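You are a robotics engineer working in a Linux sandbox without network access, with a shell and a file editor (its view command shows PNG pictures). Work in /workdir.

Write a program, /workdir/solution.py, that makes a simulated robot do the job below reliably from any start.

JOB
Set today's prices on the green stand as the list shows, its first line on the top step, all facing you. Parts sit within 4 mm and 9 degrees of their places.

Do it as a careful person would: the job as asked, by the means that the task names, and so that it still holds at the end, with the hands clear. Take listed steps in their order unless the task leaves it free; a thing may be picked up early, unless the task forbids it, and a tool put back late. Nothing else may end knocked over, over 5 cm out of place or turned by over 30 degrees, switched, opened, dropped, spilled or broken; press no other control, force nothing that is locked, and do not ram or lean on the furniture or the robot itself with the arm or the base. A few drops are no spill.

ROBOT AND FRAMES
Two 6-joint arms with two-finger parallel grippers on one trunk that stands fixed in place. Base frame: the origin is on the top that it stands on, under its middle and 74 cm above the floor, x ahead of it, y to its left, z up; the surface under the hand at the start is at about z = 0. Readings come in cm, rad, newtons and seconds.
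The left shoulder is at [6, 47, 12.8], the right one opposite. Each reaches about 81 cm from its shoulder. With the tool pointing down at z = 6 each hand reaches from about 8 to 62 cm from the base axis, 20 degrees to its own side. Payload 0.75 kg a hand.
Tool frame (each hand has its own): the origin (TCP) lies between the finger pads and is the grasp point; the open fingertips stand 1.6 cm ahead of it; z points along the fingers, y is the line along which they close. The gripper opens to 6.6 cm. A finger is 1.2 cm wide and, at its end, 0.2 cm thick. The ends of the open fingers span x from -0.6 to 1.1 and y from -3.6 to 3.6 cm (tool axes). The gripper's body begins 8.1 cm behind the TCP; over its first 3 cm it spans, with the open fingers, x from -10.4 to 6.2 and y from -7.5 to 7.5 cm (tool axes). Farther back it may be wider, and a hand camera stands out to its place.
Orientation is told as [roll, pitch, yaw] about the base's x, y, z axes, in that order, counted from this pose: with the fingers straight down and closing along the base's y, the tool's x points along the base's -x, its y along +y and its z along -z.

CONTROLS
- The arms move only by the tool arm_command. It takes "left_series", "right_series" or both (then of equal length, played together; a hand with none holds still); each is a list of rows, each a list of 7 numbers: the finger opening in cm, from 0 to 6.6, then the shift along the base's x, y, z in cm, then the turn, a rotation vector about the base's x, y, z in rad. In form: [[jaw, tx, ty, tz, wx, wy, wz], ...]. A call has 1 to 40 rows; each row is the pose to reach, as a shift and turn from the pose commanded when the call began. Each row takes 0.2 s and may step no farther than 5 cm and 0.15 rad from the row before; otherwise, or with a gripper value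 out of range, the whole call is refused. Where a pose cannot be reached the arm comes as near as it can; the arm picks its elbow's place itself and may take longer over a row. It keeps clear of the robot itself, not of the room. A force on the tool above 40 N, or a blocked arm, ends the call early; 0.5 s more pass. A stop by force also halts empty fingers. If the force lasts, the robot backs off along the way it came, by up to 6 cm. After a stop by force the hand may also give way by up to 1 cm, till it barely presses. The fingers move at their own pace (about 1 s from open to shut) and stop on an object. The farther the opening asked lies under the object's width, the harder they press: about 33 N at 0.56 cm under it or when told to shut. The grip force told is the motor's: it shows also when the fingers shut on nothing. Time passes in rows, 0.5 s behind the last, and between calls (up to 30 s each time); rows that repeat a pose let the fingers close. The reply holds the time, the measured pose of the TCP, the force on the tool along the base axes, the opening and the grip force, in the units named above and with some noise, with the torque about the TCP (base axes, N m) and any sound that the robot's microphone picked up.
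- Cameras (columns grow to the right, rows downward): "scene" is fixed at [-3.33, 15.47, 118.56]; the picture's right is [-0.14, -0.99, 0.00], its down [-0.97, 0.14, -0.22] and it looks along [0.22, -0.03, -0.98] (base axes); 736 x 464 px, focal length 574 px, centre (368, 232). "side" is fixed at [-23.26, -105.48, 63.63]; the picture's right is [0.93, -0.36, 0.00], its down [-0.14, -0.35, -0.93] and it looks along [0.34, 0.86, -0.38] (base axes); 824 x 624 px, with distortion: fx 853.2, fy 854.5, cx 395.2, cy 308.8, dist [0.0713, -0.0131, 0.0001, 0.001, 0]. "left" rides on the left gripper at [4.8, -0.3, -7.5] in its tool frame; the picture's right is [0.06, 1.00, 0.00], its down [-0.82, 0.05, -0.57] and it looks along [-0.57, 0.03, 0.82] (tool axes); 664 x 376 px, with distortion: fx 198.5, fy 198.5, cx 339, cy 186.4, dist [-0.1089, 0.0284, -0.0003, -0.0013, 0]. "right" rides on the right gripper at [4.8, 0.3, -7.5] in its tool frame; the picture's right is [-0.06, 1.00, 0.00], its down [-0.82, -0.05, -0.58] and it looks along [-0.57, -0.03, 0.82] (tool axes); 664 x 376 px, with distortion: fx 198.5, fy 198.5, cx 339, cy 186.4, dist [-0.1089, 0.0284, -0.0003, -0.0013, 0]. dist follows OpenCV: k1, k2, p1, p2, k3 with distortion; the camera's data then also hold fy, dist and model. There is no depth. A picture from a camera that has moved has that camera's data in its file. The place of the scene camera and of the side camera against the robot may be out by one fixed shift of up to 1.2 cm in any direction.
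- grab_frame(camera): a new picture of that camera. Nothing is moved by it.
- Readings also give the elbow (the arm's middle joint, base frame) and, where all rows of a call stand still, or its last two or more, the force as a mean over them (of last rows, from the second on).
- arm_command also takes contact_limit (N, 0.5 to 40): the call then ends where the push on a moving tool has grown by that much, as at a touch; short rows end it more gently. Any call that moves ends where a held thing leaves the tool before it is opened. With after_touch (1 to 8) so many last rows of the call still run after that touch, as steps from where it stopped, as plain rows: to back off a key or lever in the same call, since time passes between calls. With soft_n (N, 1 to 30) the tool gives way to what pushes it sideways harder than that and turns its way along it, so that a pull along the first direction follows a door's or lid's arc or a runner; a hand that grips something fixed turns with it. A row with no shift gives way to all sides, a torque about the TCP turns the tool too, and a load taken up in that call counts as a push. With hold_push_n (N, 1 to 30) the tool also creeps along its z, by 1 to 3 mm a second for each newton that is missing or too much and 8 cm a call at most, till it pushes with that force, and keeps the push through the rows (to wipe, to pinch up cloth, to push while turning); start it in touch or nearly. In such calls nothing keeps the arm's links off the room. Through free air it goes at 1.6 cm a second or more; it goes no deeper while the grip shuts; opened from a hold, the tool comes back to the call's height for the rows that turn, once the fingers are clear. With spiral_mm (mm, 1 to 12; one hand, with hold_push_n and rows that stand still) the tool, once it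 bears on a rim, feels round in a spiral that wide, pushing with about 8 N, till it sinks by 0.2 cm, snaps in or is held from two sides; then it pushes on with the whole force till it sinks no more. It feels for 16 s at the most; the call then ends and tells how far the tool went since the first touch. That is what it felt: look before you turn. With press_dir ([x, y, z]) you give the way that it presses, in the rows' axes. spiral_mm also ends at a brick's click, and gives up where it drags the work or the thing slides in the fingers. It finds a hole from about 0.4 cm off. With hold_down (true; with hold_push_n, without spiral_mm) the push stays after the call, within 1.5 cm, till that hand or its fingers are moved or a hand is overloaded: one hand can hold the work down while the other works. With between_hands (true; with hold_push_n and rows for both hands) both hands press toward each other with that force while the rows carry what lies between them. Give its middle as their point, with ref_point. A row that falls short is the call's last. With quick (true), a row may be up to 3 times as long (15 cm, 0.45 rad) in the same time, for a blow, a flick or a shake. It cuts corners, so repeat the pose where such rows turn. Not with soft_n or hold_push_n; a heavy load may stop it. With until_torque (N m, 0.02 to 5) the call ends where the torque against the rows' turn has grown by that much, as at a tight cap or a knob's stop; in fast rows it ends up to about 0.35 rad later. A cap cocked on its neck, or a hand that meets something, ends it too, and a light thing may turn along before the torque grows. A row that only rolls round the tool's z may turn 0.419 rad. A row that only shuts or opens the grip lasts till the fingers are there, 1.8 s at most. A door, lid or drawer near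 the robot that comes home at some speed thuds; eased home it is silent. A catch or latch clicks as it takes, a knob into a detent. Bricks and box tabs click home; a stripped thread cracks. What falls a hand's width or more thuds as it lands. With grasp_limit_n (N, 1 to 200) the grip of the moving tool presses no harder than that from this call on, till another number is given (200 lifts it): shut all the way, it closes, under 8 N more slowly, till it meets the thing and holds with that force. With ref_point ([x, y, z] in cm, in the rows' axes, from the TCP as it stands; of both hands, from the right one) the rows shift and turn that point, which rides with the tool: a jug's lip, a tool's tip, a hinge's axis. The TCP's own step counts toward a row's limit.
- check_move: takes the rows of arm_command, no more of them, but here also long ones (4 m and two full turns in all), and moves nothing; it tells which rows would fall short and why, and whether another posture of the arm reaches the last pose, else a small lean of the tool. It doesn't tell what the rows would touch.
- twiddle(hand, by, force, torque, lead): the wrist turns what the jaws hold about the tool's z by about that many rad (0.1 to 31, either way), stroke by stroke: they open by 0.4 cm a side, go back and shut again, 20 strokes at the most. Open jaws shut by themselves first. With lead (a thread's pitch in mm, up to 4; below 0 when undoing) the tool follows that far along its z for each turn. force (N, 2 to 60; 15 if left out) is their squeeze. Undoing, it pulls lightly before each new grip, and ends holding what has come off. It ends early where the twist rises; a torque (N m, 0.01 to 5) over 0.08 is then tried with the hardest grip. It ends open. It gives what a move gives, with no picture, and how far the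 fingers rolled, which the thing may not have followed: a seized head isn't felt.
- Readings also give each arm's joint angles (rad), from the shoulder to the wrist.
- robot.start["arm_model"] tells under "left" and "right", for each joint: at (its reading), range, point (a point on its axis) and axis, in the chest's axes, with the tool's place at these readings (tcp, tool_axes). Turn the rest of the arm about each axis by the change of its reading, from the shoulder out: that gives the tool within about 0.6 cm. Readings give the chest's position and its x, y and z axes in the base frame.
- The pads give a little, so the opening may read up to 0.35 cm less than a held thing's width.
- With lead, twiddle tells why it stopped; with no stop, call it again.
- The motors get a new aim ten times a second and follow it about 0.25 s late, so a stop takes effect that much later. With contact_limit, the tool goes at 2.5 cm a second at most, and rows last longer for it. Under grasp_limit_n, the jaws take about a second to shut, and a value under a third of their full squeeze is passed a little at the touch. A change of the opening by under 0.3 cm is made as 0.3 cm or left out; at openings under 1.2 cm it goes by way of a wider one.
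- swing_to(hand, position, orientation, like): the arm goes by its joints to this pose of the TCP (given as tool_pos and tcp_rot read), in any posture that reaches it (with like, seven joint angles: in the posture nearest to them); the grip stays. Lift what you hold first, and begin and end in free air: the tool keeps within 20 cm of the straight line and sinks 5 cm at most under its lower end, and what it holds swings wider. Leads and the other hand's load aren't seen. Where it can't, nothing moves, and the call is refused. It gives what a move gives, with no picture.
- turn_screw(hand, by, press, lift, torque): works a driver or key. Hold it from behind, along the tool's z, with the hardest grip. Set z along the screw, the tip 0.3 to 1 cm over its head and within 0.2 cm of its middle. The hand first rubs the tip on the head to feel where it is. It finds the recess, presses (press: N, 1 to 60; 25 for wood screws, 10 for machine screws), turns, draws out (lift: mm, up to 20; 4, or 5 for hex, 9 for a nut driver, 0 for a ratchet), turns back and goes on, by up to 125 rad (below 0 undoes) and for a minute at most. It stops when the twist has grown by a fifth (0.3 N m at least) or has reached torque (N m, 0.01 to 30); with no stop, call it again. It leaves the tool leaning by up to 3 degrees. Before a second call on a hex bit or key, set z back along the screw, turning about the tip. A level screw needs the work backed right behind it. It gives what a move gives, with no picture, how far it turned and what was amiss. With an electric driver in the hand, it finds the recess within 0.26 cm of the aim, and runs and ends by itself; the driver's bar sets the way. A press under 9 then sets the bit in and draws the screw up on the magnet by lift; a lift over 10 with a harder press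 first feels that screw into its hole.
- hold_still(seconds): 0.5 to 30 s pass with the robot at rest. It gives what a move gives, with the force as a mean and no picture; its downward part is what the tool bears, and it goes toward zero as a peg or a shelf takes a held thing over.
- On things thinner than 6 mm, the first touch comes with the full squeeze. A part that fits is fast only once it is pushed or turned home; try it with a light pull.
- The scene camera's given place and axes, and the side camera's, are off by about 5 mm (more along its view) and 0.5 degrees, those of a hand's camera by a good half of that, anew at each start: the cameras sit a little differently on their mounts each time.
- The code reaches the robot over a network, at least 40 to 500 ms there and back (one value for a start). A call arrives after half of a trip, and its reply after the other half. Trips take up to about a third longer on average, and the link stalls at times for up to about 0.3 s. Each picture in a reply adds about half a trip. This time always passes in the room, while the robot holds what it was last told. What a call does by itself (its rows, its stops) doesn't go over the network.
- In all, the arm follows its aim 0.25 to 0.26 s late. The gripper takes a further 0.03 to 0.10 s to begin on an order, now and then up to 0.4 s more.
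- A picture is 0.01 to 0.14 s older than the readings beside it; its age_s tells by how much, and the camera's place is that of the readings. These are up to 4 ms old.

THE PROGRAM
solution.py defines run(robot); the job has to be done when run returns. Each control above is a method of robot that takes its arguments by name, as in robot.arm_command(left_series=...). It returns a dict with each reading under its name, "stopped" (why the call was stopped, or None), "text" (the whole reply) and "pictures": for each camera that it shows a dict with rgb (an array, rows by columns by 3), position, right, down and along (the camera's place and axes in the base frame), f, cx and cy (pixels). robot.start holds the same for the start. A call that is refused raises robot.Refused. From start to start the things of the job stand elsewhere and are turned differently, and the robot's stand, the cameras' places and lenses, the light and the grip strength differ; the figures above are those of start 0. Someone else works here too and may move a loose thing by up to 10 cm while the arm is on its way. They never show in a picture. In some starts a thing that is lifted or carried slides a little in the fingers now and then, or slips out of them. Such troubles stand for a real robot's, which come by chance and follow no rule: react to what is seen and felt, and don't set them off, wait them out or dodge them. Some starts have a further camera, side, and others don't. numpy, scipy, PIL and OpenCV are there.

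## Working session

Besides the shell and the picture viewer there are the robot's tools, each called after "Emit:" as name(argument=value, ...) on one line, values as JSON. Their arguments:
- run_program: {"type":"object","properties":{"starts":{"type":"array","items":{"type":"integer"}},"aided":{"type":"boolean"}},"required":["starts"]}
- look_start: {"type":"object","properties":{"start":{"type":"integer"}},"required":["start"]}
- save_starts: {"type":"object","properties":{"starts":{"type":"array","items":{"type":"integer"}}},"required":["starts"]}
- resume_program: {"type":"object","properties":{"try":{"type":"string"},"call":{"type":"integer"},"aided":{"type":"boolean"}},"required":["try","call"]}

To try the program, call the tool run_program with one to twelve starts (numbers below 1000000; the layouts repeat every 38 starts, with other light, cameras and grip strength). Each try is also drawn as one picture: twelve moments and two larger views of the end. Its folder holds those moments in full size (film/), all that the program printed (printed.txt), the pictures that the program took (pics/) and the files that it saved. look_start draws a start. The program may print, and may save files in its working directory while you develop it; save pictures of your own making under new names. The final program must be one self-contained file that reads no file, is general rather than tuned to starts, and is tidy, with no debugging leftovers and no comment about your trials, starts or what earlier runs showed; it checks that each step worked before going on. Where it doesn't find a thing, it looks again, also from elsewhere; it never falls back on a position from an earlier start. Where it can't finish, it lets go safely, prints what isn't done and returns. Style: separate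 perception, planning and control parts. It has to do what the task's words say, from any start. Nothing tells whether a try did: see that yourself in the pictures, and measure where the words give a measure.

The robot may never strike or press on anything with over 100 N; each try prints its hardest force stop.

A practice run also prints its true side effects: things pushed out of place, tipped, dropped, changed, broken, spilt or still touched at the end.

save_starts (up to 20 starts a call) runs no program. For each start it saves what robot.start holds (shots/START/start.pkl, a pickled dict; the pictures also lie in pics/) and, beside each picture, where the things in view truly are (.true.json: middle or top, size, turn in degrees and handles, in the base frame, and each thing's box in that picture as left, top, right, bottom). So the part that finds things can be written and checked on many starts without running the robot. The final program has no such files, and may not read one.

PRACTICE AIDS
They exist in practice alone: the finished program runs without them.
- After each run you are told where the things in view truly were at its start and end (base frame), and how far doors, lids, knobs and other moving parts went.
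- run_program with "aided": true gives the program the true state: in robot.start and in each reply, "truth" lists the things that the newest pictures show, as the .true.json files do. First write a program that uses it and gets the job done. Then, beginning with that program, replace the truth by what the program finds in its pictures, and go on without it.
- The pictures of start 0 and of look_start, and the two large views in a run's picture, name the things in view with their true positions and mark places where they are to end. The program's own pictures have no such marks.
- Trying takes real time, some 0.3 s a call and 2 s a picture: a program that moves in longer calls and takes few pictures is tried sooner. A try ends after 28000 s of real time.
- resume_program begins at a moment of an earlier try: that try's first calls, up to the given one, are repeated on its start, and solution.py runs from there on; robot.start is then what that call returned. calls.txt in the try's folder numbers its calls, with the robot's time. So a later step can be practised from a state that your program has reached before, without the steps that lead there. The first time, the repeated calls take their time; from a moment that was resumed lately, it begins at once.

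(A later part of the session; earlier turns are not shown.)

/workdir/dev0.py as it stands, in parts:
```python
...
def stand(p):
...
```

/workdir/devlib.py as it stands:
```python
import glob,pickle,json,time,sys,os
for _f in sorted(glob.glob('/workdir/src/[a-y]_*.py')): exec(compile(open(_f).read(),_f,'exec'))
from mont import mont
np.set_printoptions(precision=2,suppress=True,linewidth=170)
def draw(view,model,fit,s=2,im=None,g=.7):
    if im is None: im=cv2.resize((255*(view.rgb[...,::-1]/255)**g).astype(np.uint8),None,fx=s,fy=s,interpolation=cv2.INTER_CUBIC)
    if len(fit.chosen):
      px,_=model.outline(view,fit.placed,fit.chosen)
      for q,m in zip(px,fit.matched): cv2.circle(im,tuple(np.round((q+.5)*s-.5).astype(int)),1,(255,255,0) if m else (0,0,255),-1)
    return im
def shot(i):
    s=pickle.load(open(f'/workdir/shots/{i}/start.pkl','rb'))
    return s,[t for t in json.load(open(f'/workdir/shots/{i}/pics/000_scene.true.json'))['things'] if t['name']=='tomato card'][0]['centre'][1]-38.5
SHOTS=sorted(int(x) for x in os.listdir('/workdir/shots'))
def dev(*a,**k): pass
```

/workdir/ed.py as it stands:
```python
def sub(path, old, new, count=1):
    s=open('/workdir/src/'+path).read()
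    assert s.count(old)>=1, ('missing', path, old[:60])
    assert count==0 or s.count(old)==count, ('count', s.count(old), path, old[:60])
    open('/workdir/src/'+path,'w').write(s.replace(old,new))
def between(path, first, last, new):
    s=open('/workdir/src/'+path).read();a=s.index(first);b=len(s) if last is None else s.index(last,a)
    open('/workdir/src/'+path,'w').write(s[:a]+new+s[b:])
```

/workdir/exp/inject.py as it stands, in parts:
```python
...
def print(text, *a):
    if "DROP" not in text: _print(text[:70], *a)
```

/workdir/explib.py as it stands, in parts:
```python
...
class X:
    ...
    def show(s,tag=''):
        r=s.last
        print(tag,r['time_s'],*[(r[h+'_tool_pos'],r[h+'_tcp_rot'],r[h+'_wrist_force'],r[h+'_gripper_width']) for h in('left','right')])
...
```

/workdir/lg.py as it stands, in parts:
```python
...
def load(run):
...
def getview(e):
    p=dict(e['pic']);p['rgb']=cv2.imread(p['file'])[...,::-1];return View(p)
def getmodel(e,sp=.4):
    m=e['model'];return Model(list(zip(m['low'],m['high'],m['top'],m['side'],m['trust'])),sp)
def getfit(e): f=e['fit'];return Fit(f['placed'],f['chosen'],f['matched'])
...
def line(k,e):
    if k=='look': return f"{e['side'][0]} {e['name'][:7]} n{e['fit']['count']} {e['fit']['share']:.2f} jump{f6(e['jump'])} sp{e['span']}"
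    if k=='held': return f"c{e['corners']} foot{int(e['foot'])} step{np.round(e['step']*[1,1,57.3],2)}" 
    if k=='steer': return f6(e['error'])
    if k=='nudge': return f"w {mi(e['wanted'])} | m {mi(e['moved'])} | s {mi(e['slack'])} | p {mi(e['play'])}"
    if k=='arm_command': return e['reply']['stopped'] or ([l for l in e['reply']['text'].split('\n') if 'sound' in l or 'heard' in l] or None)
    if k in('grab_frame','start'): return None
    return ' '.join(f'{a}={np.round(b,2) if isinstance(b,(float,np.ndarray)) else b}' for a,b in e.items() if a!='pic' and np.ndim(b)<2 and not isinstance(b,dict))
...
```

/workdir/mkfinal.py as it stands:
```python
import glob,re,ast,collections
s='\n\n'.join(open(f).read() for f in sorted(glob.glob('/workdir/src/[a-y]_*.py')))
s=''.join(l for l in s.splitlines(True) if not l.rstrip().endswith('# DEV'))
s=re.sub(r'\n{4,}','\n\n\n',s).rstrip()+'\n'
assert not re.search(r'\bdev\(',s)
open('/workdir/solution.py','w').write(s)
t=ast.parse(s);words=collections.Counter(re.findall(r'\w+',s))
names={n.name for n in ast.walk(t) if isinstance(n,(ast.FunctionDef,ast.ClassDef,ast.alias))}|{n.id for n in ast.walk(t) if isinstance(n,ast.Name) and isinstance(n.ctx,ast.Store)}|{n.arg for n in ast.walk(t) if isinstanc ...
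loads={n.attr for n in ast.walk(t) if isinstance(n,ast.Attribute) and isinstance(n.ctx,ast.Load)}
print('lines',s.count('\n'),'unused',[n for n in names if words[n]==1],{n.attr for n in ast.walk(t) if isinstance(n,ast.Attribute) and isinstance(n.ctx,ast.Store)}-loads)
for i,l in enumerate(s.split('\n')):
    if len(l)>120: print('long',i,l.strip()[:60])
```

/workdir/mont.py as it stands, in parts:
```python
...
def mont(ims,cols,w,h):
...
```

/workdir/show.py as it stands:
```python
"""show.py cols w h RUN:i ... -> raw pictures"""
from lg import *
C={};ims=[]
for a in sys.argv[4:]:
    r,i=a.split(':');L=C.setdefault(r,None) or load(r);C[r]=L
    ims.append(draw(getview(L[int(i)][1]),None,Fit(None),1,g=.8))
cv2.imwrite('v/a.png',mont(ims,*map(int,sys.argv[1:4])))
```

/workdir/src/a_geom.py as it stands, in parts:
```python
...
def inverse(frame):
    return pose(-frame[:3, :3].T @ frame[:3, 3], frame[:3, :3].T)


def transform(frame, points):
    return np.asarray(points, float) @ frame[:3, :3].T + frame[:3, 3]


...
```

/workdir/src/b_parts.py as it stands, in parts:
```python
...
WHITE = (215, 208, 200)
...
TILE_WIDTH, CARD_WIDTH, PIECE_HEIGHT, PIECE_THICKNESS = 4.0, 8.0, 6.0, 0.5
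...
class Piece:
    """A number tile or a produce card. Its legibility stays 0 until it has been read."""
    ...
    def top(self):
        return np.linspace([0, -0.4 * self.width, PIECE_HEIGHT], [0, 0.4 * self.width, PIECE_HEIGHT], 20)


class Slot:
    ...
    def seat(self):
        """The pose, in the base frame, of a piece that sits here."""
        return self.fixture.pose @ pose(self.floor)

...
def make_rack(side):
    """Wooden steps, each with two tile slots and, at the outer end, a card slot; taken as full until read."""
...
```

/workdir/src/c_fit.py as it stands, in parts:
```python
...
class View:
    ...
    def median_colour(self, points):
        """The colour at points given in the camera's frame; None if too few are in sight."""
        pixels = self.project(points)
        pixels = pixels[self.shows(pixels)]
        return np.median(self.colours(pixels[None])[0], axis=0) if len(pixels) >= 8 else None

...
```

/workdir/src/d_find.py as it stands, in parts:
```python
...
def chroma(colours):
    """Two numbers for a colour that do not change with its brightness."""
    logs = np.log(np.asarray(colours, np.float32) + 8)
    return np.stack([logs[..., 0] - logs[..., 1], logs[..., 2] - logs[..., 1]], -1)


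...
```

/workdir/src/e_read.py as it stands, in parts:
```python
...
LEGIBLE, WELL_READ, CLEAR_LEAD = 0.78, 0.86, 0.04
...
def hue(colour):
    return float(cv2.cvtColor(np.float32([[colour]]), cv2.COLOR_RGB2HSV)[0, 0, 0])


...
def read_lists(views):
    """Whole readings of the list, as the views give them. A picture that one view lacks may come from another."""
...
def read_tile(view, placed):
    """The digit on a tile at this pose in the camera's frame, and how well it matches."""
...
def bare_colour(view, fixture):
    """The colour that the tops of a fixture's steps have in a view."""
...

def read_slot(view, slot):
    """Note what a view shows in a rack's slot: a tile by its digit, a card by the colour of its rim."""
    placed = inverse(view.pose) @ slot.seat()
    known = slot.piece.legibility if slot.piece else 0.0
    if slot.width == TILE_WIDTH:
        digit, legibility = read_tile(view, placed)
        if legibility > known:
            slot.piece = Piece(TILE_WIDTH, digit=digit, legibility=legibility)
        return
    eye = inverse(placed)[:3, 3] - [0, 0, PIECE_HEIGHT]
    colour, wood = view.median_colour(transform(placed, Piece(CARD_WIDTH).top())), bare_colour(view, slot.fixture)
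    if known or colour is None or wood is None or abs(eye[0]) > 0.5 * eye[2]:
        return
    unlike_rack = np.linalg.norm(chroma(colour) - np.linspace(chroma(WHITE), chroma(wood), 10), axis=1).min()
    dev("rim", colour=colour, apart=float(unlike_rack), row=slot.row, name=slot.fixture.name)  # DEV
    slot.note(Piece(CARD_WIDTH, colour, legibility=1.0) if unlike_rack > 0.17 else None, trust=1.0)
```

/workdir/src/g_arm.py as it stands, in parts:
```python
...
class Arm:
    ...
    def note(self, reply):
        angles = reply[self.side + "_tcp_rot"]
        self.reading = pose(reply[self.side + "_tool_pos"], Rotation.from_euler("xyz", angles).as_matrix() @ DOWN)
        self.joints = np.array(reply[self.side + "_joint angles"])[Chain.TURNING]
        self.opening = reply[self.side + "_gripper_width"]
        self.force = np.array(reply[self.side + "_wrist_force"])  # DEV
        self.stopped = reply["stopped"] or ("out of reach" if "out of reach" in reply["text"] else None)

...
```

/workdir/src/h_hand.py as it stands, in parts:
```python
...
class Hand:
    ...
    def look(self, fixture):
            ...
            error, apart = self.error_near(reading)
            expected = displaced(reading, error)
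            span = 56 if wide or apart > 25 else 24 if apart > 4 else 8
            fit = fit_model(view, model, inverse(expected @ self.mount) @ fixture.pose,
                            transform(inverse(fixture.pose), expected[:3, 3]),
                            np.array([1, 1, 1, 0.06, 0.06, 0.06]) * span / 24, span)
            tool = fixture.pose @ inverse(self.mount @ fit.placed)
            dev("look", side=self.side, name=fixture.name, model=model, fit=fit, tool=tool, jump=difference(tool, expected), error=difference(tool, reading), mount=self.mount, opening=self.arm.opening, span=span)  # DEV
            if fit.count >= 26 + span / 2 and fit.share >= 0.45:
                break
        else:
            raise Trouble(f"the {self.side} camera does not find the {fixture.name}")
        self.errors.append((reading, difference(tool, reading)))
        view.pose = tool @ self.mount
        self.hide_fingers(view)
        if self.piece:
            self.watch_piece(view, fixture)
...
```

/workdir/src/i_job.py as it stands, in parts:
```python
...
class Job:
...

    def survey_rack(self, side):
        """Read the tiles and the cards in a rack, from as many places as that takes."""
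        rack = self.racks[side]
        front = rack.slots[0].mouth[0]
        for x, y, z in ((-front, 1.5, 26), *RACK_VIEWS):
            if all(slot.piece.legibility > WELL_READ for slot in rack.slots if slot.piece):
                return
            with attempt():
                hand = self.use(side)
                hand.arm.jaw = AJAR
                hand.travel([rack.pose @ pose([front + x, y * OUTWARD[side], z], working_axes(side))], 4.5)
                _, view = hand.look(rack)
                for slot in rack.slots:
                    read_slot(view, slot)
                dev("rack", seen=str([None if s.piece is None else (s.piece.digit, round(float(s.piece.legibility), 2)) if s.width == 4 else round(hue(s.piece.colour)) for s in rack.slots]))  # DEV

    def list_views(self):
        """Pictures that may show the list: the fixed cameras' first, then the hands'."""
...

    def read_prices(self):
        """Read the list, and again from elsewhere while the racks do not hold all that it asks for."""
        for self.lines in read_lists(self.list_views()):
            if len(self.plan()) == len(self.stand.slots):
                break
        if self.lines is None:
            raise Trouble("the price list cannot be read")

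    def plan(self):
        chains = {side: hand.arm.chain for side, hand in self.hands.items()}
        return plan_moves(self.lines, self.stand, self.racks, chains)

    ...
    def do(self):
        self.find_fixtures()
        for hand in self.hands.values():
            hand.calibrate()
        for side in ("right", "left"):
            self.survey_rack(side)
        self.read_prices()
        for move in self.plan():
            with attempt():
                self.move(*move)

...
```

```bash
cd /workdir && python lg.py 017_start128 0 120 list rim | cut -c1-150 | head -10; python lg.py 017_start128 1200 2000 stands found; cat > t41.py <<'EOF'
from lg import *
import collections
R=collections.defaultdict(list);ims=[];keep=[]
for d in sorted(glob.glob('runs/01[1-9]*')):
    if not os.path.exists(d+'/log.pkl'): continue
    L=load(os.path.basename(d));P={}
    for i,(k,e) in enumerate(L[:100]):
        if k=='look': lk=e
        if k=='rim':
            f=make_rack(e['name'].split()[0]);v=getview(e);v.pose=inverse(lk['fit']['placed']);f.pose=np.eye(4)
            R[e['name'],e['row']].append((e['apart'],hue(e['colour']),d[5:],e['colour'].round(),bare_colour(v,f).round(),i))
for k,v in R.items():
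    v.sort(key=lambda x:x[0]);print(k,len(v),'hue',np.percentile([(x[1]+30)%360-30 for x in v],[0,5,50,95,100]).round(),'apart',[(round(x[0],2),x[2]) for x in v[:5]],round(v[len(v)//2][0],2))
v=R['left rack',1]
for x in v[:4]: print(x)
os.system('python show.py 2 664 376 '+' '.join('%s:%d'%(x[2],x[5]) for x in v[:4]))
EOF
python t41.py
```

```text
28 rim colour=[236.81 193.22 130.44] apart=0.06 row=0 name=right rack
29 rim colour=[138.62 212.09  74.86] apart=0.9 row=1 name=right rack
30 rim colour=[119.94  67.16 114.72] apart=0.73 row=2 name=right rack
31 rim colour=[254.72 243.2   87.99] apart=0.58 row=3 name=right rack
41 rim colour=[253.98 213.   135.84] apart=0.1 row=0 name=left rack
42 rim colour=[255.   179.43  97.32] apart=0.11 row=1 name=left rack
43 rim colour=[240.57  63.76  49.02] apart=0.96 row=2 name=left rack
50 list lines=[((0, 8, 0), 0.95, 97), ((0, 7, 5), 0.95, 25), ((1, 2, 5), 0.94, 3), ((1, 4, 0), 0.93, 297)]
52 list lines=[]
55 list lines=[((0, 7, 5), 0.96, 29), ((0, 8, 0), 0.95, 94), ((1, 2, 5), 0.94, 4), ((1, 4, 0), 0.94, 309)]
1203 stands lean=0.0 corners=2 step=[ 0. -0. -0.]
1282 stands lean=0.0 corners=2 step=[ 0.08 -0.01 -0.  ]
1363 stands lean=0.0 corners=1 step=[ 0. -0. -0.]
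1449 stands lean=0.0 corners=1 step=[ 0.01 -0.01  0.  ]
1467 found score=0.72 known=0 centre=[32.35 12.96  9.9 ] turn=[-0.75 -0.16 -1.98] spot=[32.41 14.22 15.95] near=green stand views=4
('right rack', 0) 82 hue [25. 28. 35. 39. 42.] apart [(0.01, '011_start6'), (0.02, '012_start26'), (0.02, '013_start34'), (0.02, '016_start112'), (0.03, '015_start104')] 0.05
('right rack', 1) 70 hue [ 89.  91.  97. 103. 104.] apart [(0.84, '015_start61'), (0.85, '015_start102'), (0.86, '015_start18'), (0.86, '012_start61'), (0.86, '012_start18')] 0.95
('right rack', 2) 70 hue [275. 277. 293. 313. 318.] apart [(0.69, '015_start18'), (0.7, '012_start18'), (0.72, '015_start108'), (0.73, '017_start128'), (0.73, '012_start25')] 0.82
('right rack', 3) 70 hue [42. 43. 47. 52. 56.] apart [(0.58, '012_start18'), (0.58, '017_start128'), (0.58, '015_start18'), (0.59, '015_start103'), (0.59, '013_start32')] 0.85
('left rack', 0) 88 hue [27. 30. 33. 37. 42.] apart [(0.01, '012_start39'), (0.01, '013_start35'), (0.01, '017_start126'), (0.01, '014_start77'), (0.02, '011_start23')] 0.05
('left rack', 1) 70 hue [19. 20. 22. 28. 31.] apart [(0.11, '017_start128'), (0.16, '013_start32'), (0.22, '017_start145'), (0.25, '017_start119'), (0.31, '016_start119')] 0.45
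('left rack', 2) 70 hue [1. 2. 3. 5. 5.] apart [(0.68, '015_start106'), (0.75, '017_start123'), (0.83, '015_start104'), (0.88, '013_start32'), (0.92, '014_start69')] 1.06
(0.11024216562509537, 31.244464874267578, '017_start128', array([255., 179.,  97.], dtype=float32), array([178., 126.,  76.], dtype=float32), 42)
(0.1619005650281906, 26.739910125732422, '013_start32', array([239., 148.,  74.], dtype=float32), array([133.,  93.,  53.], dtype=float32), 42)
(0.2240702360868454, 26.78676414489746, '017_start145', array([255., 163.,  89.], dtype=float32), array([147., 105.,  72.], dtype=float32), 36)
(0.24898235499858856, 28.34712791442871, '017_start119', array([252., 162.,  81.], dtype=float32), array([152., 111.,  69.], dtype=float32), 30)
```

View /workdir/v/a.png

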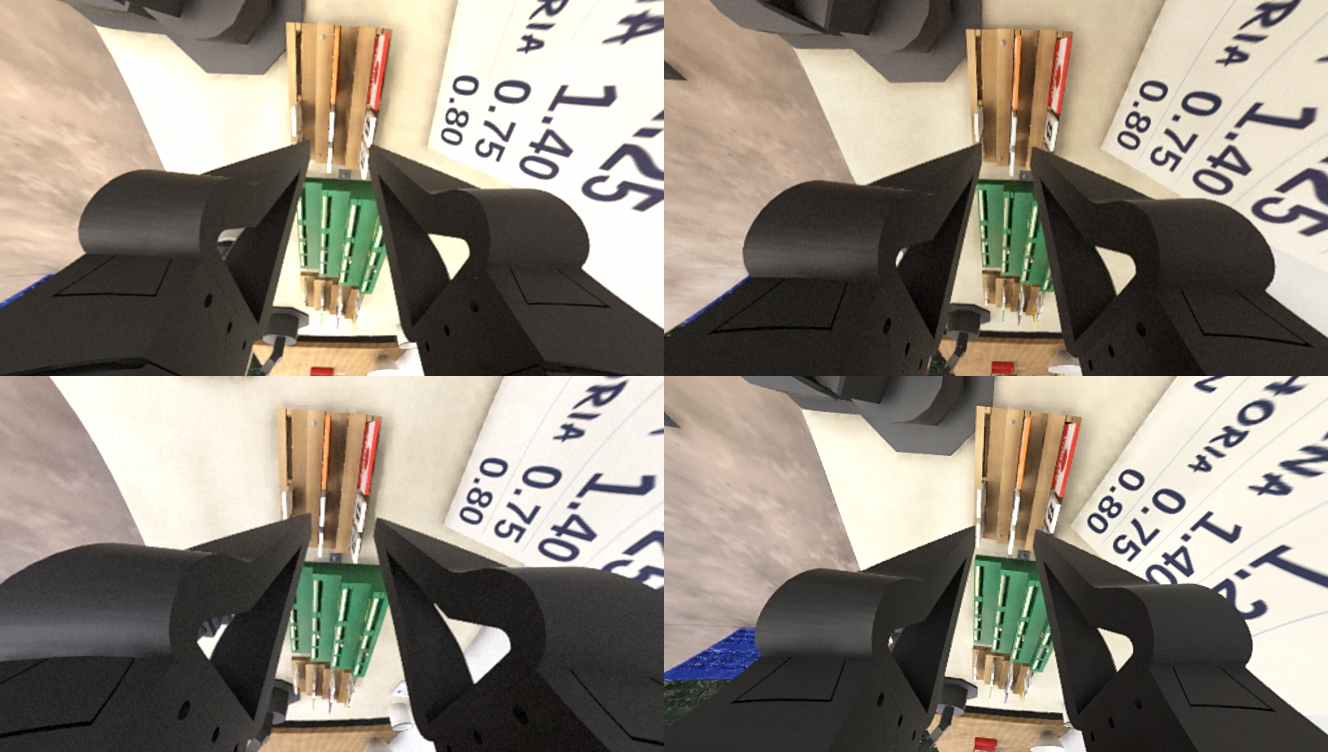

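```bash
cd /workdir && cat > t42.py <<'EOF'
from lg import *
import collections
R=collections.defaultdict(list)
for d in sorted(glob.glob('runs/01[1-9]*')):
    if not os.path.exists(d+'/log.pkl'): continue
    L=load(os.path.basename(d));n=collections.Counter()
    for i,(k,e) in enumerate(L[:100]):
        if k=='look': lk=e
        if k=='rack':
            f=make_rack(lk['side']);v=getview(e);v.pose=inverse(lk['fit']['placed']);f.pose=np.eye(4);n[lk['side']]+=1
            for s in f.slots:
                if s.width==8:
                    placed=inverse(v.pose)@s.seat();eye=inverse(placed)[:3,3]-[0,0,6]
                    if abs(eye[0])>.5*eye[2]: continue
                    w=bare_colour(v,f);m=v.median_colour(transform(placed,Piece(8).top()+[0,0,s.depth-6]));c=v.median_colour(transform(placed,Piece(8).top()))
                    if m is None or c is None: continue
                    R[lk['side'],s.row,n[lk['side']]].append((m.sum()/w.sum(),np.linalg.norm(chroma(c)-np.linspace(chroma(WHITE),chroma(w),10),axis=1).min()))
for k,v in sorted(R.items()): v=np.array(v);print(k,len(v),np.percentile(v[:,0],[0,5,50,95,100]),np.percentile(v[:,1],[0,50,100]))
EOF
python t42.py
```

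```text
('left', 0, 1) 70 [0.22 0.27 0.37 0.51 0.55] [0.03 0.06 0.12]
('left', 0, 2) 17 [0.37 0.37 0.51 0.57 0.59] [0.01 0.03 0.06]
('left', 0, 3) 1 [0.28 0.28 0.28 0.28 0.28] [0.03 0.03 0.03]
('left', 1, 1) 70 [1.16 1.31 1.66 1.89 2.05] [0.1  0.46 0.61]
('left', 2, 1) 70 [0.84 0.88 1.16 1.38 1.92] [0.68 1.05 1.22]
('right', 0, 1) 70 [0.26 0.26 0.34 0.45 0.53] [0.01 0.05 0.11]
('right', 0, 2) 11 [0.59 0.61 0.66 0.72 0.73] [0.02 0.03 0.08]
('right', 0, 3) 1 [0.63 0.63 0.63 0.63 0.63] [0.05 0.05 0.05]
('right', 1, 1) 70 [0.39 0.42 0.62 1.21 1.51] [0.85 0.95 1.1 ]
('right', 2, 1) 70 [1.17 1.31 1.62 2.2  2.89] [0.69 0.82 0.98]
('right', 3, 1) 70 [0.68 0.71 0.87 1.25 1.38] [0.56 0.87 1.08]
```

```bash
cd /workdir && cat > /tmp/e1.py <<'EOF'
import sys; sys.path.insert(0,'/workdir')
from ed import *
s=open('/workdir/src/e_read.py').read()
a=s.index('def read_slot')
s=s[:a]+'''def read_card(view, slot):
    """Note a card by its rim's colour, as seen from above. A slot is empty if its dark mouth and bare wood show."""
    placed, top = inverse(view.pose) @ slot.seat(), Piece(CARD_WIDTH).top()
    eye = inverse(placed)[:3, 3] - [0, 0, PIECE_HEIGHT]
    rim, mouth = (view.median_colour(transform(placed, top - [0, 0, drop])) for drop in (0, PIECE_HEIGHT - slot.depth))
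    wood = bare_colour(view, slot.fixture)
    if any(colour is None for colour in (rim, mouth, wood)) or abs(eye[0]) > 0.5 * eye[2]:
        return
    unlike_rack = np.linalg.norm(chroma(rim) - np.linspace(chroma(WHITE), chroma(wood), 10), axis=1).min()
    dev("rim", colour=rim, apart=float(unlike_rack), mouth=float(mouth.sum() / wood.sum()), row=slot.row, name=slot.fixture.name)  # DEV
    empty = unlike_rack < 0.25 and mouth.sum() < 0.95 * wood.sum()
    slot.note(None if empty else Piece(CARD_WIDTH, rim, legibility=1.0), trust=1.0)


def read_slot(view, slot):
    """Note what a view shows in a rack's slot, unless that was read better before."""
    known = slot.piece.legibility if slot.piece else 0.0
    if slot.width == TILE_WIDTH:
        digit, legibility = read_tile(view, inverse(view.pose) @ slot.seat())
        if legibility > known:
            slot.piece = Piece(TILE_WIDTH, digit=digit, legibility=legibility)
    elif not known:
        read_card(view, slot)
'''
open('/workdir/src/e_read.py','w').write(s)
EOF
python /tmp/e1.py; cat > marg.py <<'EOF'
from lg import *
import collections
R=collections.defaultdict(list)
for d in sorted(sum((glob.glob('runs/%s*'%a) for a in sys.argv[1:]),[])):
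    if not os.path.exists(d+'/log.pkl'): continue
    L=load(os.path.basename(d));n=d[5:8]+'/'+d[14:];last={};mv='';cnt=collections.Counter()
    for i,(k,e) in enumerate(L):
        if k=='trouble': break
        if k=='move': mv='%s%d%d>%d%d'%(e['side'][0],*e['src'],*e['dst'])
        if k=='fixture': R['fixture'].append((e['share'],n))
        if k=='look': lk=e;R['share'].append((e['fit']['share'],n+':%d'%i+mv+e['name'][0]));R['count'].append((e['fit']['count']-26-e['span']/2,n+':%d'%i+mv+e['name'][0]))
        if k=='rack': last[lk['side']]=eval(e['seen']);cnt[lk['side']]+=1
        if k=='gripped': R['grip'].append((e['opening'],n));R['-grip'].append((-e['opening'],n))
        if k=='force': cnt[mv]+=1
    for s,v in last.items(): R['tile'].append((min(x[1] for x in v if isinstance(x,tuple)),n+s[0]));R['-views'].append((-cnt[s],n))
    for m,c in cnt.items():
        if '>' in m: R['-enter'].append((-c,n+m))
for k,v in R.items():
    v.sort();seen=set();o=[]
    for a,b in v:
        if b.split(':')[0] not in seen: seen.add(b.split(':')[0]);o.append('%.2f %s'%(a,b))
    print(k,'med %.2f'%v[len(v)//2][0],'|',', '.join(o[:7]))
EOF
python marg.py 011 012 015 016 017
```

```text
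fixture med 0.93 | 0.79 012/29, 0.81 016/114, 0.82 016/112, 0.83 011/23, 0.83 015/105, 0.83 016/118, 0.83 012/61
share med 0.89 | 0.46 015/104:751l12>10l, 0.48 012/61:57r12>00r, 0.49 015/105:765l12>10l, 0.52 015/106:706l12>10l, 0.53 015/18:160r21>01r, 0.54 016/116:702l12>10l, 0.54 016/117:740l12>10l
count med 167.00 | 2.00 011/23:1378l10>33g, 27.00 012/29:1468l10>33g, 30.00 015/61:1295l10>33g, 30.00 016/115:1265l10>33g, 31.00 016/116:464l10>13l, 37.00 012/22:478l10>13l, 37.00 015/104:470l10>13l
grip med 0.39 | 0.37 012/21, 0.37 015/104, 0.37 015/105, 0.37 016/113, 0.37 016/116, 0.37 016/120, 0.37 017/123
-grip med -0.39 | -0.42 011/13, -0.42 012/27, -0.42 015/110, -0.41 011/23, -0.41 012/36, -0.41 015/101, -0.41 015/103
tile med 0.93 | 0.88 012/18r, 0.88 015/18r, 0.88 017/128r, 0.90 011/12l, 0.90 011/7r, 0.90 015/104l, 0.91 011/10l
-views med -2.00 | -4.00 011/23, -4.00 012/36, -2.00 011/1, -2.00 011/10, -2.00 011/12, -2.00 011/13, -2.00 011/14
-enter med -7.00 | -48.00 011/1r12>00, -32.00 011/7r12>00, -28.00 012/25r31>12, -26.00 011/12r22>20, -25.00 012/17r21>01, -22.00 012/19r10>21, -21.00 015/106r22>20
```

```bash
cd /workdir && python - <<'EOF'
from lg import *
ims=[]
for r,i in (('015_start104',751),('015_start105',765),('012_start61',57),('015_start18',160)):
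    e=load(r)[i][1];print(line('look',e));ims.append(draw(getview(e),getmodel(e),getfit(e),2)[:480,400:960])
cv2.imwrite('v/a.png',mont(ims,4,420,360))
EOF
```

```text
l left ra n138 0.46 jump[ 0.01 -0.00 -0.01 |  0.3   0.1  -0.0] sp8
l left ra n129 0.49 jump[-0.05 -0.04  0.00 | -0.1  -0.0  -0.5] sp8
r right r n142 0.48 jump[-0.06  0.05  0.10 |  0.3  -0.2   0.1] sp8
r right r n119 0.53 jump[-0.00 -0.01 -0.02 | -0.1  -0.2  -0.2] sp8
```

View /workdir/v/a.png

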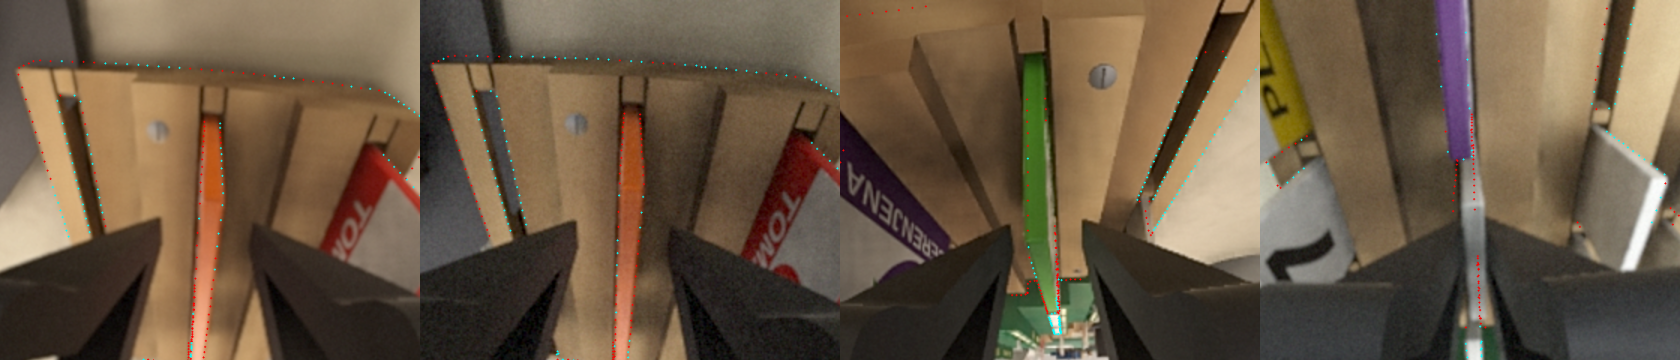

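```bash
cd /workdir && cat > /tmp/e1.py <<'EOF'
import sys; sys.path.insert(0,'/workdir')
from ed import *
sub('h_hand.py','fit.share >= 0.45:','fit.share >= 0.34 + span / 500:')
sub('i_job.py','''    def survey_rack(self, side):
        """Read the tiles and the cards in a rack, from as many places as that takes."""
''','''    def survey_rack(self, side, thorough):
        """Read the tiles and the cards in a rack, from as many places as that takes or, if thorough, from all."""
''')
sub('i_job.py','''            if all(slot.piece.legibility > WELL_READ''','''            if not thorough and all(slot.piece.legibility > WELL_READ''')
sub('i_job.py','''        """Read the list, and again from elsewhere while the racks do not hold all that it asks for."""
        for self.lines in read_lists(self.list_views()):
            if len(self.plan()) == len(self.stand.slots):
                break
''','''        """Read the racks and the list, and again from elsewhere while a piece that the list asks for is not found."""
        for thorough in (False, True):
            for side in ("right", "left"):
                self.survey_rack(side, thorough)
            for self.lines in read_lists(self.list_views()):
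                if len(self.plan()) == len(self.stand.slots):
                    return
''')
sub('i_job.py','def read_prices(self)','def survey(self)')
sub('i_job.py','''        for side in ("right", "left"):
            self.survey_rack(side)
        self.read_prices()
''','''        self.survey()
''')
EOF
python /tmp/e1.py; sed -n '/def survey_rack/,/def plan/p' src/i_job.py | grep -v DEV
```

```text
    def survey_rack(self, side, thorough):
        """Read the tiles and the cards in a rack, from as many places as that takes or, if thorough, from all."""
        rack = self.racks[side]
        front = rack.slots[0].mouth[0]
        for x, y, z in ((-front, 1.5, 26), *RACK_VIEWS):
            if not thorough and all(slot.piece.legibility > WELL_READ for slot in rack.slots if slot.piece):
                return
            with attempt():
                hand = self.use(side)
                hand.arm.jaw = AJAR
                hand.travel([rack.pose @ pose([front + x, y * OUTWARD[side], z], working_axes(side))], 4.5)
                _, view = hand.look(rack)
                for slot in rack.slots:
                    read_slot(view, slot)

    def list_views(self):
        """Pictures that may show the list: the fixed cameras' first, then the hands'."""
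        yield from self.fixed_views()
        for side, (x, y, pitch, yaw) in itertools.product(OUTWARD, LIST_VIEWS):
            axes = turn([0, 0, yaw * OUTWARD[side]]) @ turn([0, -pitch, 0]) @ DOWN
            with attempt():
                hand = self.use(side)
                hand.arm.jaw = WIDE_OPEN
                hand.travel([pose([x, y * OUTWARD[side], 38], axes)], 4.5)
            yield self.hands[side].picture()

    def survey(self):
        """Read the racks and the list, and again from elsewhere while a piece that the list asks for is not found."""
        for thorough in (False, True):
            for side in ("right", "left"):
                self.survey_rack(side, thorough)
            for self.lines in read_lists(self.list_views()):
                if len(self.plan()) == len(self.stand.slots):
                    return
        if self.lines is None:
            raise Trouble("the price list cannot be read")

    def plan(self):
```

```bash
cd /workdir && cat > exp/allviews.py <<'EOF'

_read_lists = read_lists
def read_lists(views, state=[0]):
    state[0] += 1
    if state[0] % 2:
        list(_read_lists(views))
        return []
    return _read_lists(views)
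EOF
python mkfinal.py; cat src/[a-z]_*.py exp/allviews.py > solution.py
```

```text
lines 1601 unused ['__str__', 'numpy', 'run'] set()
```

Emit:
run_program(starts=[128,133,134,137,140,183], aided=true)

```text
start 128: the program ran to its end; ended at 953 s after 578 calls; force stops 0; side effects: none; picture: runs/018_start128/film.png
truly, at the start (base frame, cm): tomato card middle [26.2, 38.5, 5.7], turned -90.0 degrees; number one tile middle [21.0, 31.5, 4.5], turned -90.0 degrees; number two tile middle [15.8, -16.5, 3.3], turned -90.0 degrees; number five tile middle [21.0, 26.5, 4.5], turned -90.0 degrees; aubergine card middle [26.2, -28.5, 5.7], turned -90.0 degrees; number one tile middle [21.0, -16.5, 4.5], turned -90.0 degrees; number four tile middle [15.8, 31.5, 3.3], turned -90.0 degrees; number zero tile middle [15.8, 26.5, 3.3], turned -90.0 degrees; carrot card middle [21.0, 38.5, 4.5], turned -90.0 degrees; number zero tile middle [15.8, -21.5, 3.3], turned -90.0 degrees; number seven tile middle [31.4, -21.5, 6.9], turned -90.0 degrees; number five tile middle [26.2, -16.5, 5.7], turned -90.0 degrees; lime card middle [21.0, -28.5, 4.5], turned -90.0 degrees; number zero tile middle [26.2, -21.5, 5.7], turned -90.0 degrees; number eight tile middle [26.2, 31.5, 5.7], turned -90.0 degrees; number zero tile middle [31.4, -16.5, 6.9], turned -90.0 degrees
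truly, at the end (base frame, cm): tomato card middle [31.8, 13.4, 10.0], turned -90.0 degrees; number one tile middle [31.9, 5.5, 10.0], turned -90.0 degrees; number two tile middle [31.8, -0.1, 10.0], turned -90.0 degrees; number five tile middle [21.3, -5.3, 5.6], turned -90.0 degrees; aubergine card middle [26.6, 13.6, 7.8], turned -90.0 degrees; number one tile middle [26.6, 5.4, 7.8], turned -91.0 degrees; number four tile middle [26.5, -0.1, 7.8], turned -90.0 degrees; number zero tile middle [21.4, 5.6, 5.6], turned -90.0 degrees; carrot card middle [21.4, 13.5, 5.6], turned -90.0 degrees; number zero tile middle [16.3, -5.2, 3.4], turned -90.0 degrees; number seven tile middle [21.3, -0.2, 5.6], turned -90.0 degrees; number five tile middle [31.8, -5.4, 10.0], turned -90.0 degrees; lime card middle [16.2, 13.5, 3.4], turned -90.0 degrees; number zero tile middle [16.2, 5.4, 3.4], turned -90.0 degrees; number eight tile middle [16.2, -0.1, 3.4], turned -90.0 degrees; number zero tile middle [26.5, -5.3, 7.8], turned -90.0 degrees
The prices are set.
cpu 45

start 133: the program ran to its end; ended at 884 s after 571 calls; force stops 0; side effects: none; picture: runs/018_start133/film.png
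truly, at the start (base frame, cm): tomato card middle [26.2, 38.5, 5.7], turned -90.0 degrees; number one tile middle [21.0, 31.5, 4.5], turned -90.0 degrees; number two tile middle [15.8, -16.5, 3.3], turned -90.0 degrees; number five tile middle [21.0, 26.5, 4.5], turned -90.0 degrees; aubergine card middle [26.2, -28.5, 5.7], turned -90.0 degrees; number one tile middle [21.0, -16.5, 4.5], turned -90.0 degrees; number four tile middle [15.8, 31.5, 3.3], turned -90.0 degrees; number zero tile middle [15.8, 26.5, 3.3], turned -90.0 degrees; carrot card middle [21.0, 38.5, 4.5], turned -90.0 degrees; number zero tile middle [15.8, -21.5, 3.3], turned -90.0 degrees; number seven tile middle [31.4, -21.5, 6.9], turned -90.0 degrees; number five tile middle [26.2, -16.5, 5.7], turned -90.0 degrees; lime card middle [21.0, -28.5, 4.5], turned -90.0 degrees; number zero tile middle [26.2, -21.5, 5.7], turned -90.0 degrees; number eight tile middle [26.2, 31.5, 5.7], turned -90.0 degrees; number zero tile middle [31.4, -16.5, 6.9], turned -90.0 degrees
truly, at the end (base frame, cm): tomato card middle [31.7, 13.6, 10.0], turned -90.0 degrees; number one tile middle [31.7, 5.5, 10.0], turned -90.0 degrees; number two tile middle [31.8, -0.1, 10.0], turned -90.0 degrees; number five tile middle [21.4, -5.3, 5.6], turned -90.0 degrees; aubergine card middle [26.6, 13.6, 7.8], turned -90.0 degrees; number one tile middle [26.6, 5.5, 7.8], turned -90.0 degrees; number four tile middle [26.7, -0.2, 7.8], turned -90.0 degrees; number zero tile middle [21.4, 5.6, 5.6], turned -90.0 degrees; carrot card middle [21.4, 13.6, 5.6], turned -90.0 degrees; number zero tile middle [16.1, -5.3, 3.4], turned -90.0 degrees; number seven tile middle [21.5, 0.0, 5.6], turned -91.0 degrees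; number five tile middle [31.8, -5.3, 10.0], turned -90.0 degrees; lime card middle [16.2, 13.5, 3.4], turned -90.0 degrees; number zero tile middle [16.2, 5.5, 3.4], turned -90.0 degrees; number eight tile middle [16.2, -0.1, 3.4], turned -90.0 degrees; number zero tile middle [26.6, -5.2, 7.8], turned -90.0 degrees
The prices are set.
cpu 45

start 134: the program ran to its end; ended at 805 s after 585 calls; force stops 0; side effects: none; picture: runs/018_start134/film.png
truly, at the start (base frame, cm): tomato card middle [26.2, 38.5, 5.7], turned -90.0 degrees; number one tile middle [21.0, 31.5, 4.5], turned -90.0 degrees; number two tile middle [15.8, -16.5, 3.3], turned -90.0 degrees; number five tile middle [21.0, 26.5, 4.5], turned -90.0 degrees; aubergine card middle [26.2, -28.5, 5.7], turned -90.0 degrees; number one tile middle [21.0, -16.5, 4.5], turned -90.0 degrees; number four tile middle [15.8, 31.5, 3.3], turned -90.0 degrees; number zero tile middle [15.8, 26.5, 3.3], turned -90.0 degrees; carrot card middle [21.0, 38.5, 4.5], turned -90.0 degrees; number zero tile middle [15.8, -21.5, 3.3], turned -90.0 degrees; number seven tile middle [31.4, -21.5, 6.9], turned -90.0 degrees; number five tile middle [26.2, -16.5, 5.7], turned -90.0 degrees; lime card middle [21.0, -28.5, 4.5], turned -90.0 degrees; number zero tile middle [26.2, -21.5, 5.7], turned -90.0 degrees; number eight tile middle [26.2, 31.5, 5.7], turned -90.0 degrees; number zero tile middle [31.4, -16.5, 6.9], turned -90.0 degrees
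truly, at the end (base frame, cm): tomato card middle [31.8, 13.5, 10.0], turned -90.0 degrees; number one tile middle [31.7, 5.4, 10.0], turned -90.0 degrees; number two tile middle [31.8, -0.1, 10.0], turned -90.0 degrees; number five tile middle [21.4, -5.3, 5.6], turned -90.0 degrees; aubergine card middle [26.5, 13.4, 7.8], turned -90.0 degrees; number one tile middle [26.6, 5.4, 7.8], turned -90.0 degrees; number four tile middle [26.6, -0.1, 7.8], turned -90.0 degrees; number zero tile middle [21.4, 5.5, 5.6], turned -90.0 degrees; carrot card middle [21.4, 13.5, 5.6], turned -90.0 degrees; number zero tile middle [16.2, -5.4, 3.4], turned -90.0 degrees; number seven tile middle [21.4, -0.2, 5.6], turned -90.0 degrees; number five tile middle [32.0, -5.4, 10.0], turned -90.0 degrees; lime card middle [16.2, 13.6, 3.4], turned -90.0 degrees; number zero tile middle [16.2, 5.5, 3.4], turned -90.0 degrees; number eight tile middle [16.1, 0.0, 3.4], turned -90.0 degrees; number zero tile middle [26.6, -5.2, 7.8], turned -90.0 degrees
The prices are set.
cpu 51

start 137: the program ran to its end; ended at 754 s after 545 calls; force stops 0; side effects: none; picture: runs/018_start137/film.png
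truly, at the start (base frame, cm): tomato card middle [26.2, 43.5, 5.7], turned -90.0 degrees; number one tile middle [21.0, 36.5, 4.5], turned -90.0 degrees; number two tile middle [15.8, -11.5, 3.3], turned -90.0 degrees; number five tile middle [21.0, 31.5, 4.5], turned -90.0 degrees; aubergine card middle [26.2, -23.5, 5.7], turned -90.0 degrees; number one tile middle [21.0, -11.5, 4.5], turned -90.0 degrees; number four tile middle [15.8, 36.5, 3.3], turned -90.0 degrees; number zero tile middle [15.8, 31.5, 3.3], turned -90.0 degrees; carrot card middle [21.0, 43.5, 4.5], turned -90.0 degrees; number zero tile middle [15.8, -16.5, 3.3], turned -90.0 degrees; number seven tile middle [31.4, -16.5, 6.9], turned -90.0 degrees; number five tile middle [26.2, -11.5, 5.7], turned -90.0 degrees; lime card middle [21.0, -23.5, 4.5], turned -90.0 degrees; number zero tile middle [26.2, -16.5, 5.7], turned -90.0 degrees; number eight tile middle [26.2, 36.5, 5.7], turned -90.0 degrees; number zero tile middle [31.4, -11.5, 6.9], turned -90.0 degrees
truly, at the end (base frame, cm): tomato card middle [31.8, 18.6, 10.0], turned -90.0 degrees; number one tile middle [31.8, 10.6, 10.0], turned -90.0 degrees; number two tile middle [31.7, 4.8, 10.0], turned -90.0 degrees; number five tile middle [31.7, -0.3, 10.0], turned -90.0 degrees; aubergine card middle [26.6, 18.6, 7.8], turned -90.0 degrees; number one tile middle [26.6, 10.5, 7.8], turned -90.0 degrees; number four tile middle [26.6, 5.0, 7.8], turned -90.0 degrees; number zero tile middle [21.4, 10.6, 5.6], turned -90.0 degrees; carrot card middle [21.4, 18.6, 5.6], turned -90.0 degrees; number zero tile middle [16.2, -0.3, 3.4], turned -90.0 degrees; number seven tile middle [21.4, 4.8, 5.6], turned -90.0 degrees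; number five tile middle [21.4, -0.4, 5.6], turned -90.0 degrees; lime card middle [16.2, 18.6, 3.4], turned -90.0 degrees; number zero tile middle [16.3, 10.4, 3.4], turned -90.0 degrees; number eight tile middle [16.2, 5.0, 3.4], turned -90.0 degrees; number zero tile middle [26.7, -0.3, 7.8], turned -90.0 degrees
The prices are set.
cpu 43

start 140: the program ran to its end; ended at 842 s after 550 calls; force stops 0; side effects: none; picture: runs/018_start140/film.png
truly, at the start (base frame, cm): tomato card middle [26.2, 33.5, 5.7], turned -90.0 degrees; number one tile middle [21.0, 26.5, 4.5], turned -90.0 degrees; number two tile middle [15.8, -21.5, 3.3], turned -90.0 degrees; number five tile middle [21.0, 21.5, 4.5], turned -90.0 degrees; aubergine card middle [26.2, -33.5, 5.7], turned -90.0 degrees; number one tile middle [21.0, -21.5, 4.5], turned -90.0 degrees; number four tile middle [15.8, 26.5, 3.3], turned -90.0 degrees; number zero tile middle [15.8, 21.5, 3.3], turned -90.0 degrees; carrot card middle [21.0, 33.5, 4.5], turned -90.0 degrees; number zero tile middle [15.8, -26.5, 3.3], turned -90.0 degrees; number seven tile middle [31.4, -26.5, 6.9], turned -90.0 degrees; number five tile middle [26.2, -21.5, 5.7], turned -90.0 degrees; lime card middle [21.0, -33.5, 4.5], turned -90.0 degrees; number zero tile middle [26.2, -26.5, 5.7], turned -90.0 degrees; number eight tile middle [26.2, 26.5, 5.7], turned -90.0 degrees; number zero tile middle [31.4, -21.5, 6.9], turned -90.0 degrees
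truly, at the end (base frame, cm): tomato card middle [31.8, 8.6, 10.0], turned -90.0 degrees; number one tile middle [26.5, 0.6, 7.8], turned -90.0 degrees; number two tile middle [31.8, -5.2, 10.0], turned -90.0 degrees; number five tile middle [21.5, -10.2, 5.6], turned -89.0 degrees; aubergine card middle [26.5, 8.4, 7.8], turned -90.0 degrees; number one tile middle [31.9, 0.5, 10.0], turned -90.0 degrees; number four tile middle [26.6, -5.1, 7.8], turned -90.0 degrees; number zero tile middle [16.2, 0.5, 3.4], turned -90.0 degrees; carrot card middle [21.4, 8.5, 5.6], turned -90.0 degrees; number zero tile middle [21.4, 0.4, 5.6], turned -90.0 degrees; number seven tile middle [21.4, -5.1, 5.6], turned -90.0 degrees; number five tile middle [31.8, -10.4, 10.0], turned -90.0 degrees; lime card middle [16.2, 8.6, 3.4], turned -90.0 degrees; number zero tile middle [16.2, -10.4, 3.4], turned -90.0 degrees; number eight tile middle [16.2, -5.1, 3.4], turned -90.0 degrees; number zero tile middle [26.6, -10.4, 7.8], turned -90.0 degrees
The prices are set.
cpu 43

start 183: the program ran to its end; ended at 925 s after 598 calls; force stops 0; side effects: none; picture: runs/018_start183/film.png
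truly, at the start (base frame, cm): tomato card middle [26.2, 28.5, 5.7], turned -90.0 degrees; number one tile middle [21.0, 21.5, 4.5], turned -90.0 degrees; number two tile middle [15.8, -26.5, 3.3], turned -90.0 degrees; number five tile middle [21.0, 16.5, 4.5], turned -90.0 degrees; aubergine card middle [26.2, -38.5, 5.7], turned -90.0 degrees; number one tile middle [21.0, -26.5, 4.5], turned -90.0 degrees; number four tile middle [15.8, 21.5, 3.3], turned -90.0 degrees; number zero tile middle [15.8, 16.5, 3.3], turned -90.0 degrees; carrot card middle [21.0, 28.5, 4.5], turned -90.0 degrees; number zero tile middle [15.8, -31.5, 3.3], turned -90.0 degrees; number seven tile middle [31.4, -31.5, 6.9], turned -90.0 degrees; number five tile middle [26.2, -26.5, 5.7], turned -90.0 degrees; lime card middle [21.0, -38.5, 4.5], turned -90.0 degrees; number zero tile middle [26.2, -31.5, 5.7], turned -90.0 degrees; number eight tile middle [26.2, 21.5, 5.7], turned -90.0 degrees; number zero tile middle [31.4, -26.5, 6.9], turned -90.0 degrees
truly, at the end (base frame, cm): tomato card middle [31.8, 3.6, 10.0], turned -90.0 degrees; number one tile middle [26.6, -4.4, 7.8], turned -90.0 degrees; number two tile middle [32.0, -10.0, 10.0], turned -90.0 degrees; number five tile middle [21.4, -15.3, 5.6], turned -90.0 degrees; aubergine card middle [26.6, 3.5, 7.8], turned -90.0 degrees; number one tile middle [32.0, -4.5, 10.0], turned -90.0 degrees; number four tile middle [26.6, -10.0, 7.8], turned -90.0 degrees; number zero tile middle [16.2, -4.5, 3.4], turned -90.0 degrees; carrot card middle [21.4, 3.6, 5.6], turned -89.0 degrees; number zero tile middle [26.6, -15.2, 7.8], turned -90.0 degrees; number seven tile middle [21.4, -10.2, 5.6], turned -90.0 degrees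; number five tile middle [31.8, -15.3, 10.0], turned -90.0 degrees; lime card middle [16.2, 3.6, 3.4], turned -90.0 degrees; number zero tile middle [16.2, -15.2, 3.4], turned -90.0 degrees; number eight tile middle [16.2, -10.1, 3.4], turned -90.0 degrees; number zero tile middle [21.3, -4.5, 5.6], turned -90.0 degrees
A step failed: the right arm was stopped: stopped in row 6 (right hand): the held thing left the tool; the commanded pose is now the measured one.
The prices are set.
cpu 51
```

```bash
cd /workdir && python mkfinal.py && rm -rf src_bak3 && cp -r src src_bak3; python - <<'EOF'
from lg import *
for d in sorted(glob.glob('runs/018*')):
    L=load(os.path.basename(d))
    print(d[14:],' '.join('%d/%d'%(len(x),sum(y[2] is not None for y in x)) for x in [eval(e['lines']) for k,e in L if k=='list']),{y[0] for k,e in L if k=='list' for y in eval(e['lines'])}-{(1,2,5),(1,4,0),(0,7,5),(0,8,0)},'mouth',max(round(e['mouth'],2) for k,e in L if k=='rim' and e['row']==0))
i=[i for i,(k,e) in enumerate(L) if k=='trouble'][0]
for j,(k,e) in enumerate(L):
    if i-40<j<i+60 and k in('move','found','fixture'): print(j,k,line(k,e)[:150])
    if k=='found': print([t for t in L[j-2][1]['reply']['truth'] if np.linalg.norm(np.subtract(t['centre'],e['centre']))<2.5])
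EOF
python lg.py 018_start128 0 90 list | cut -c1-150 | head -3
```

```text
lines 1601 unused ['run', 'numpy', '__str__'] set()
128 4/4 0/0 4/4 4/3 4/4 3/3 4/3 4/2 3/0 0/0 0/0 0/0 0/0 0/0 0/0 0/0 3/3 0/0 4/4 set() mouth 0.59
133 4/4 3/3 4/3 3/3 3/3 2/2 4/3 2/2 4/2 0/0 0/0 0/0 0/0 4/0 0/0 2/2 4/4 set() mouth 0.74
134 4/4 3/0 4/4 4/3 4/3 3/3 4/2 3/2 4/3 0/0 0/0 0/0 0/0 0/0 0/0 0/0 4/4 set() mouth 0.68
137 4/4 3/3 4/4 4/3 4/4 3/3 4/3 4/3 3/2 0/0 0/0 0/0 0/0 0/0 0/0 0/0 4/4 set() mouth 0.78
140 4/4 4/1 3/3 4/4 3/3 2/2 4/3 2/1 3/0 0/0 0/0 0/0 0/0 0/0 0/0 0/0 4/4 set() mouth 0.6
183 4/4 1/1 4/3 2/2 3/3 4/4 4/1 4/4 4/4 4/0 3/0 2/0 4/0 3/0 0/0 0/0 4/4 set() mouth 0.61
582 found score=0.81 known=0 centre=[17.27  3.16  3.54] turn=[0.16 0.04 0.05] spot=[17.24  1.87  8.29] near=green stand views=4
[{'name': 'lime card', 'centre': [16.2, 3.6, 3.4], 'size': [8.0, 0.5, 6.0], 'yaw': -90.0, 'tilt': 0, 'foot_top_z': [0.4, 6.4]}]
583 move side=right src=(2, 1) dst=(0, 3) lean=6.0
50 list lines=[((0, 8, 0), 0.95, 97), ((0, 7, 5), 0.95, 25), ((1, 2, 5), 0.94, 3), ((1, 4, 0), 0.93, 297)]
52 list lines=[]
55 list lines=[((1, 4, 0), 0.97, 309), ((0, 8, 0), 0.95, 94), ((0, 7, 5), 0.95, 29), ((1, 2, 5), 0.94, 5)]
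```

```bash
cd /workdir && python rep.py 018_start183 | cut -c1-200; python lg.py 018_start183 150 570 move force trouble| awk '{printf "%s ", ($2=="force" ? $(NF-1) : "\n" $0 "\n")}' | sed 's/over=//g' | cut -c1-700; echo; python lg.py 018_start183 535 570 steer held look | cut -c1-120
```

```text
== 018_start183 t 924.7 calib [0.87, 0.9, 1.0, 0.88, 0.81, 1.0] racks 18 lists 17 share min 0.58
564 arm_command stopped in row 6 (right hand): the held thing left the tool; the commanded pose is now the measured one
566 trouble text=the right arm was stopped: stopped in row 6 (right hand): the held thing left the tool; the commanded pose is now the measured one
16 moves, looks 14.2 163:l02/40 583:r03/12(0.1 -0.6 0) 923:r12/12(0.1 -0.6 -0) 1004:l22/13(-0.2 0.1 0) 1594:r33/13(0.2 0.0 -0)

163 move side=left src=(2, 1) dst=(0, 2) lean=18.0
 1.07 0.37 0.26 0.25 0.3 0.24 0.13 -0.16 -0.24 -0.22 0.12 0.05 -0.02 -0.19 0.1 0.0 0.42 0.4 0.42 -0.18 -0.28 -0.1 -0.17 0.45 0.59 0.42 0.12 0.08 -0.12 -0.18 -0.22 -0.04 -1.12 -1.5 
439 move side=left src=(0, 0) dst=(0, 1) lean=6.0
 1.02 0.79 0.57 0.27 -0.54 -1.47 
520 move side=right src=(1, 2) dst=(0, 0) lean=12.0
 1.68 
566 trouble text=the right arm was stopped: stopped in row 6 (right hand): the held thing left the tool; the commanded pose is now the measured one
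 

536 look r right r n180 0.58 jump[ 0.01 -0.04 -0.02 | -0.1  -0.0  -0.1] sp8
537 steer [ 0.08  0.07 -0.03 | -0.1   0.1   0.2]
541 look r right r n159 0.60 jump[ 0.02  0.00 -0.02 |  0.1  -0.1  -0.1] sp8
546 look r green s n395 0.81 jump[ 0.40 -0.03  0.05 |  0.2  -0.2  -0.1] sp56
547 held c3 foot1 step[ 0.01  0.   -0.  ]
548 steer [-0.72  0.18  0.27 |  0.1   0.3  -0.1]
552 look r green s n404 0.83 jump[-0.01 -0.00 -0.00 | -0.0   0.0   0.0] sp8
553 held c3 foot1 step[ 0.01  0.   -0.02]
554 steer [ 0.02 -0.10  0.14 |  0.1   0.4  -0.1]
555 steer [ 0.02 -0.10 -6.26 |  0.1   0.4  -0.1]
559 look r green s n247 0.88 jump[ 0.04  0.04  0.01 | -0.1  -0.0  -0.3] sp24
560 held c3 foot1 step[ 0.01  0.01 -0.03]
561 steer [ 0.03 -0.07 -0.08 |  0.7   0.2   0.7]
562 steer [ 0.03 -0.07 -3.28 |  0.7   0.2   0.7]
```

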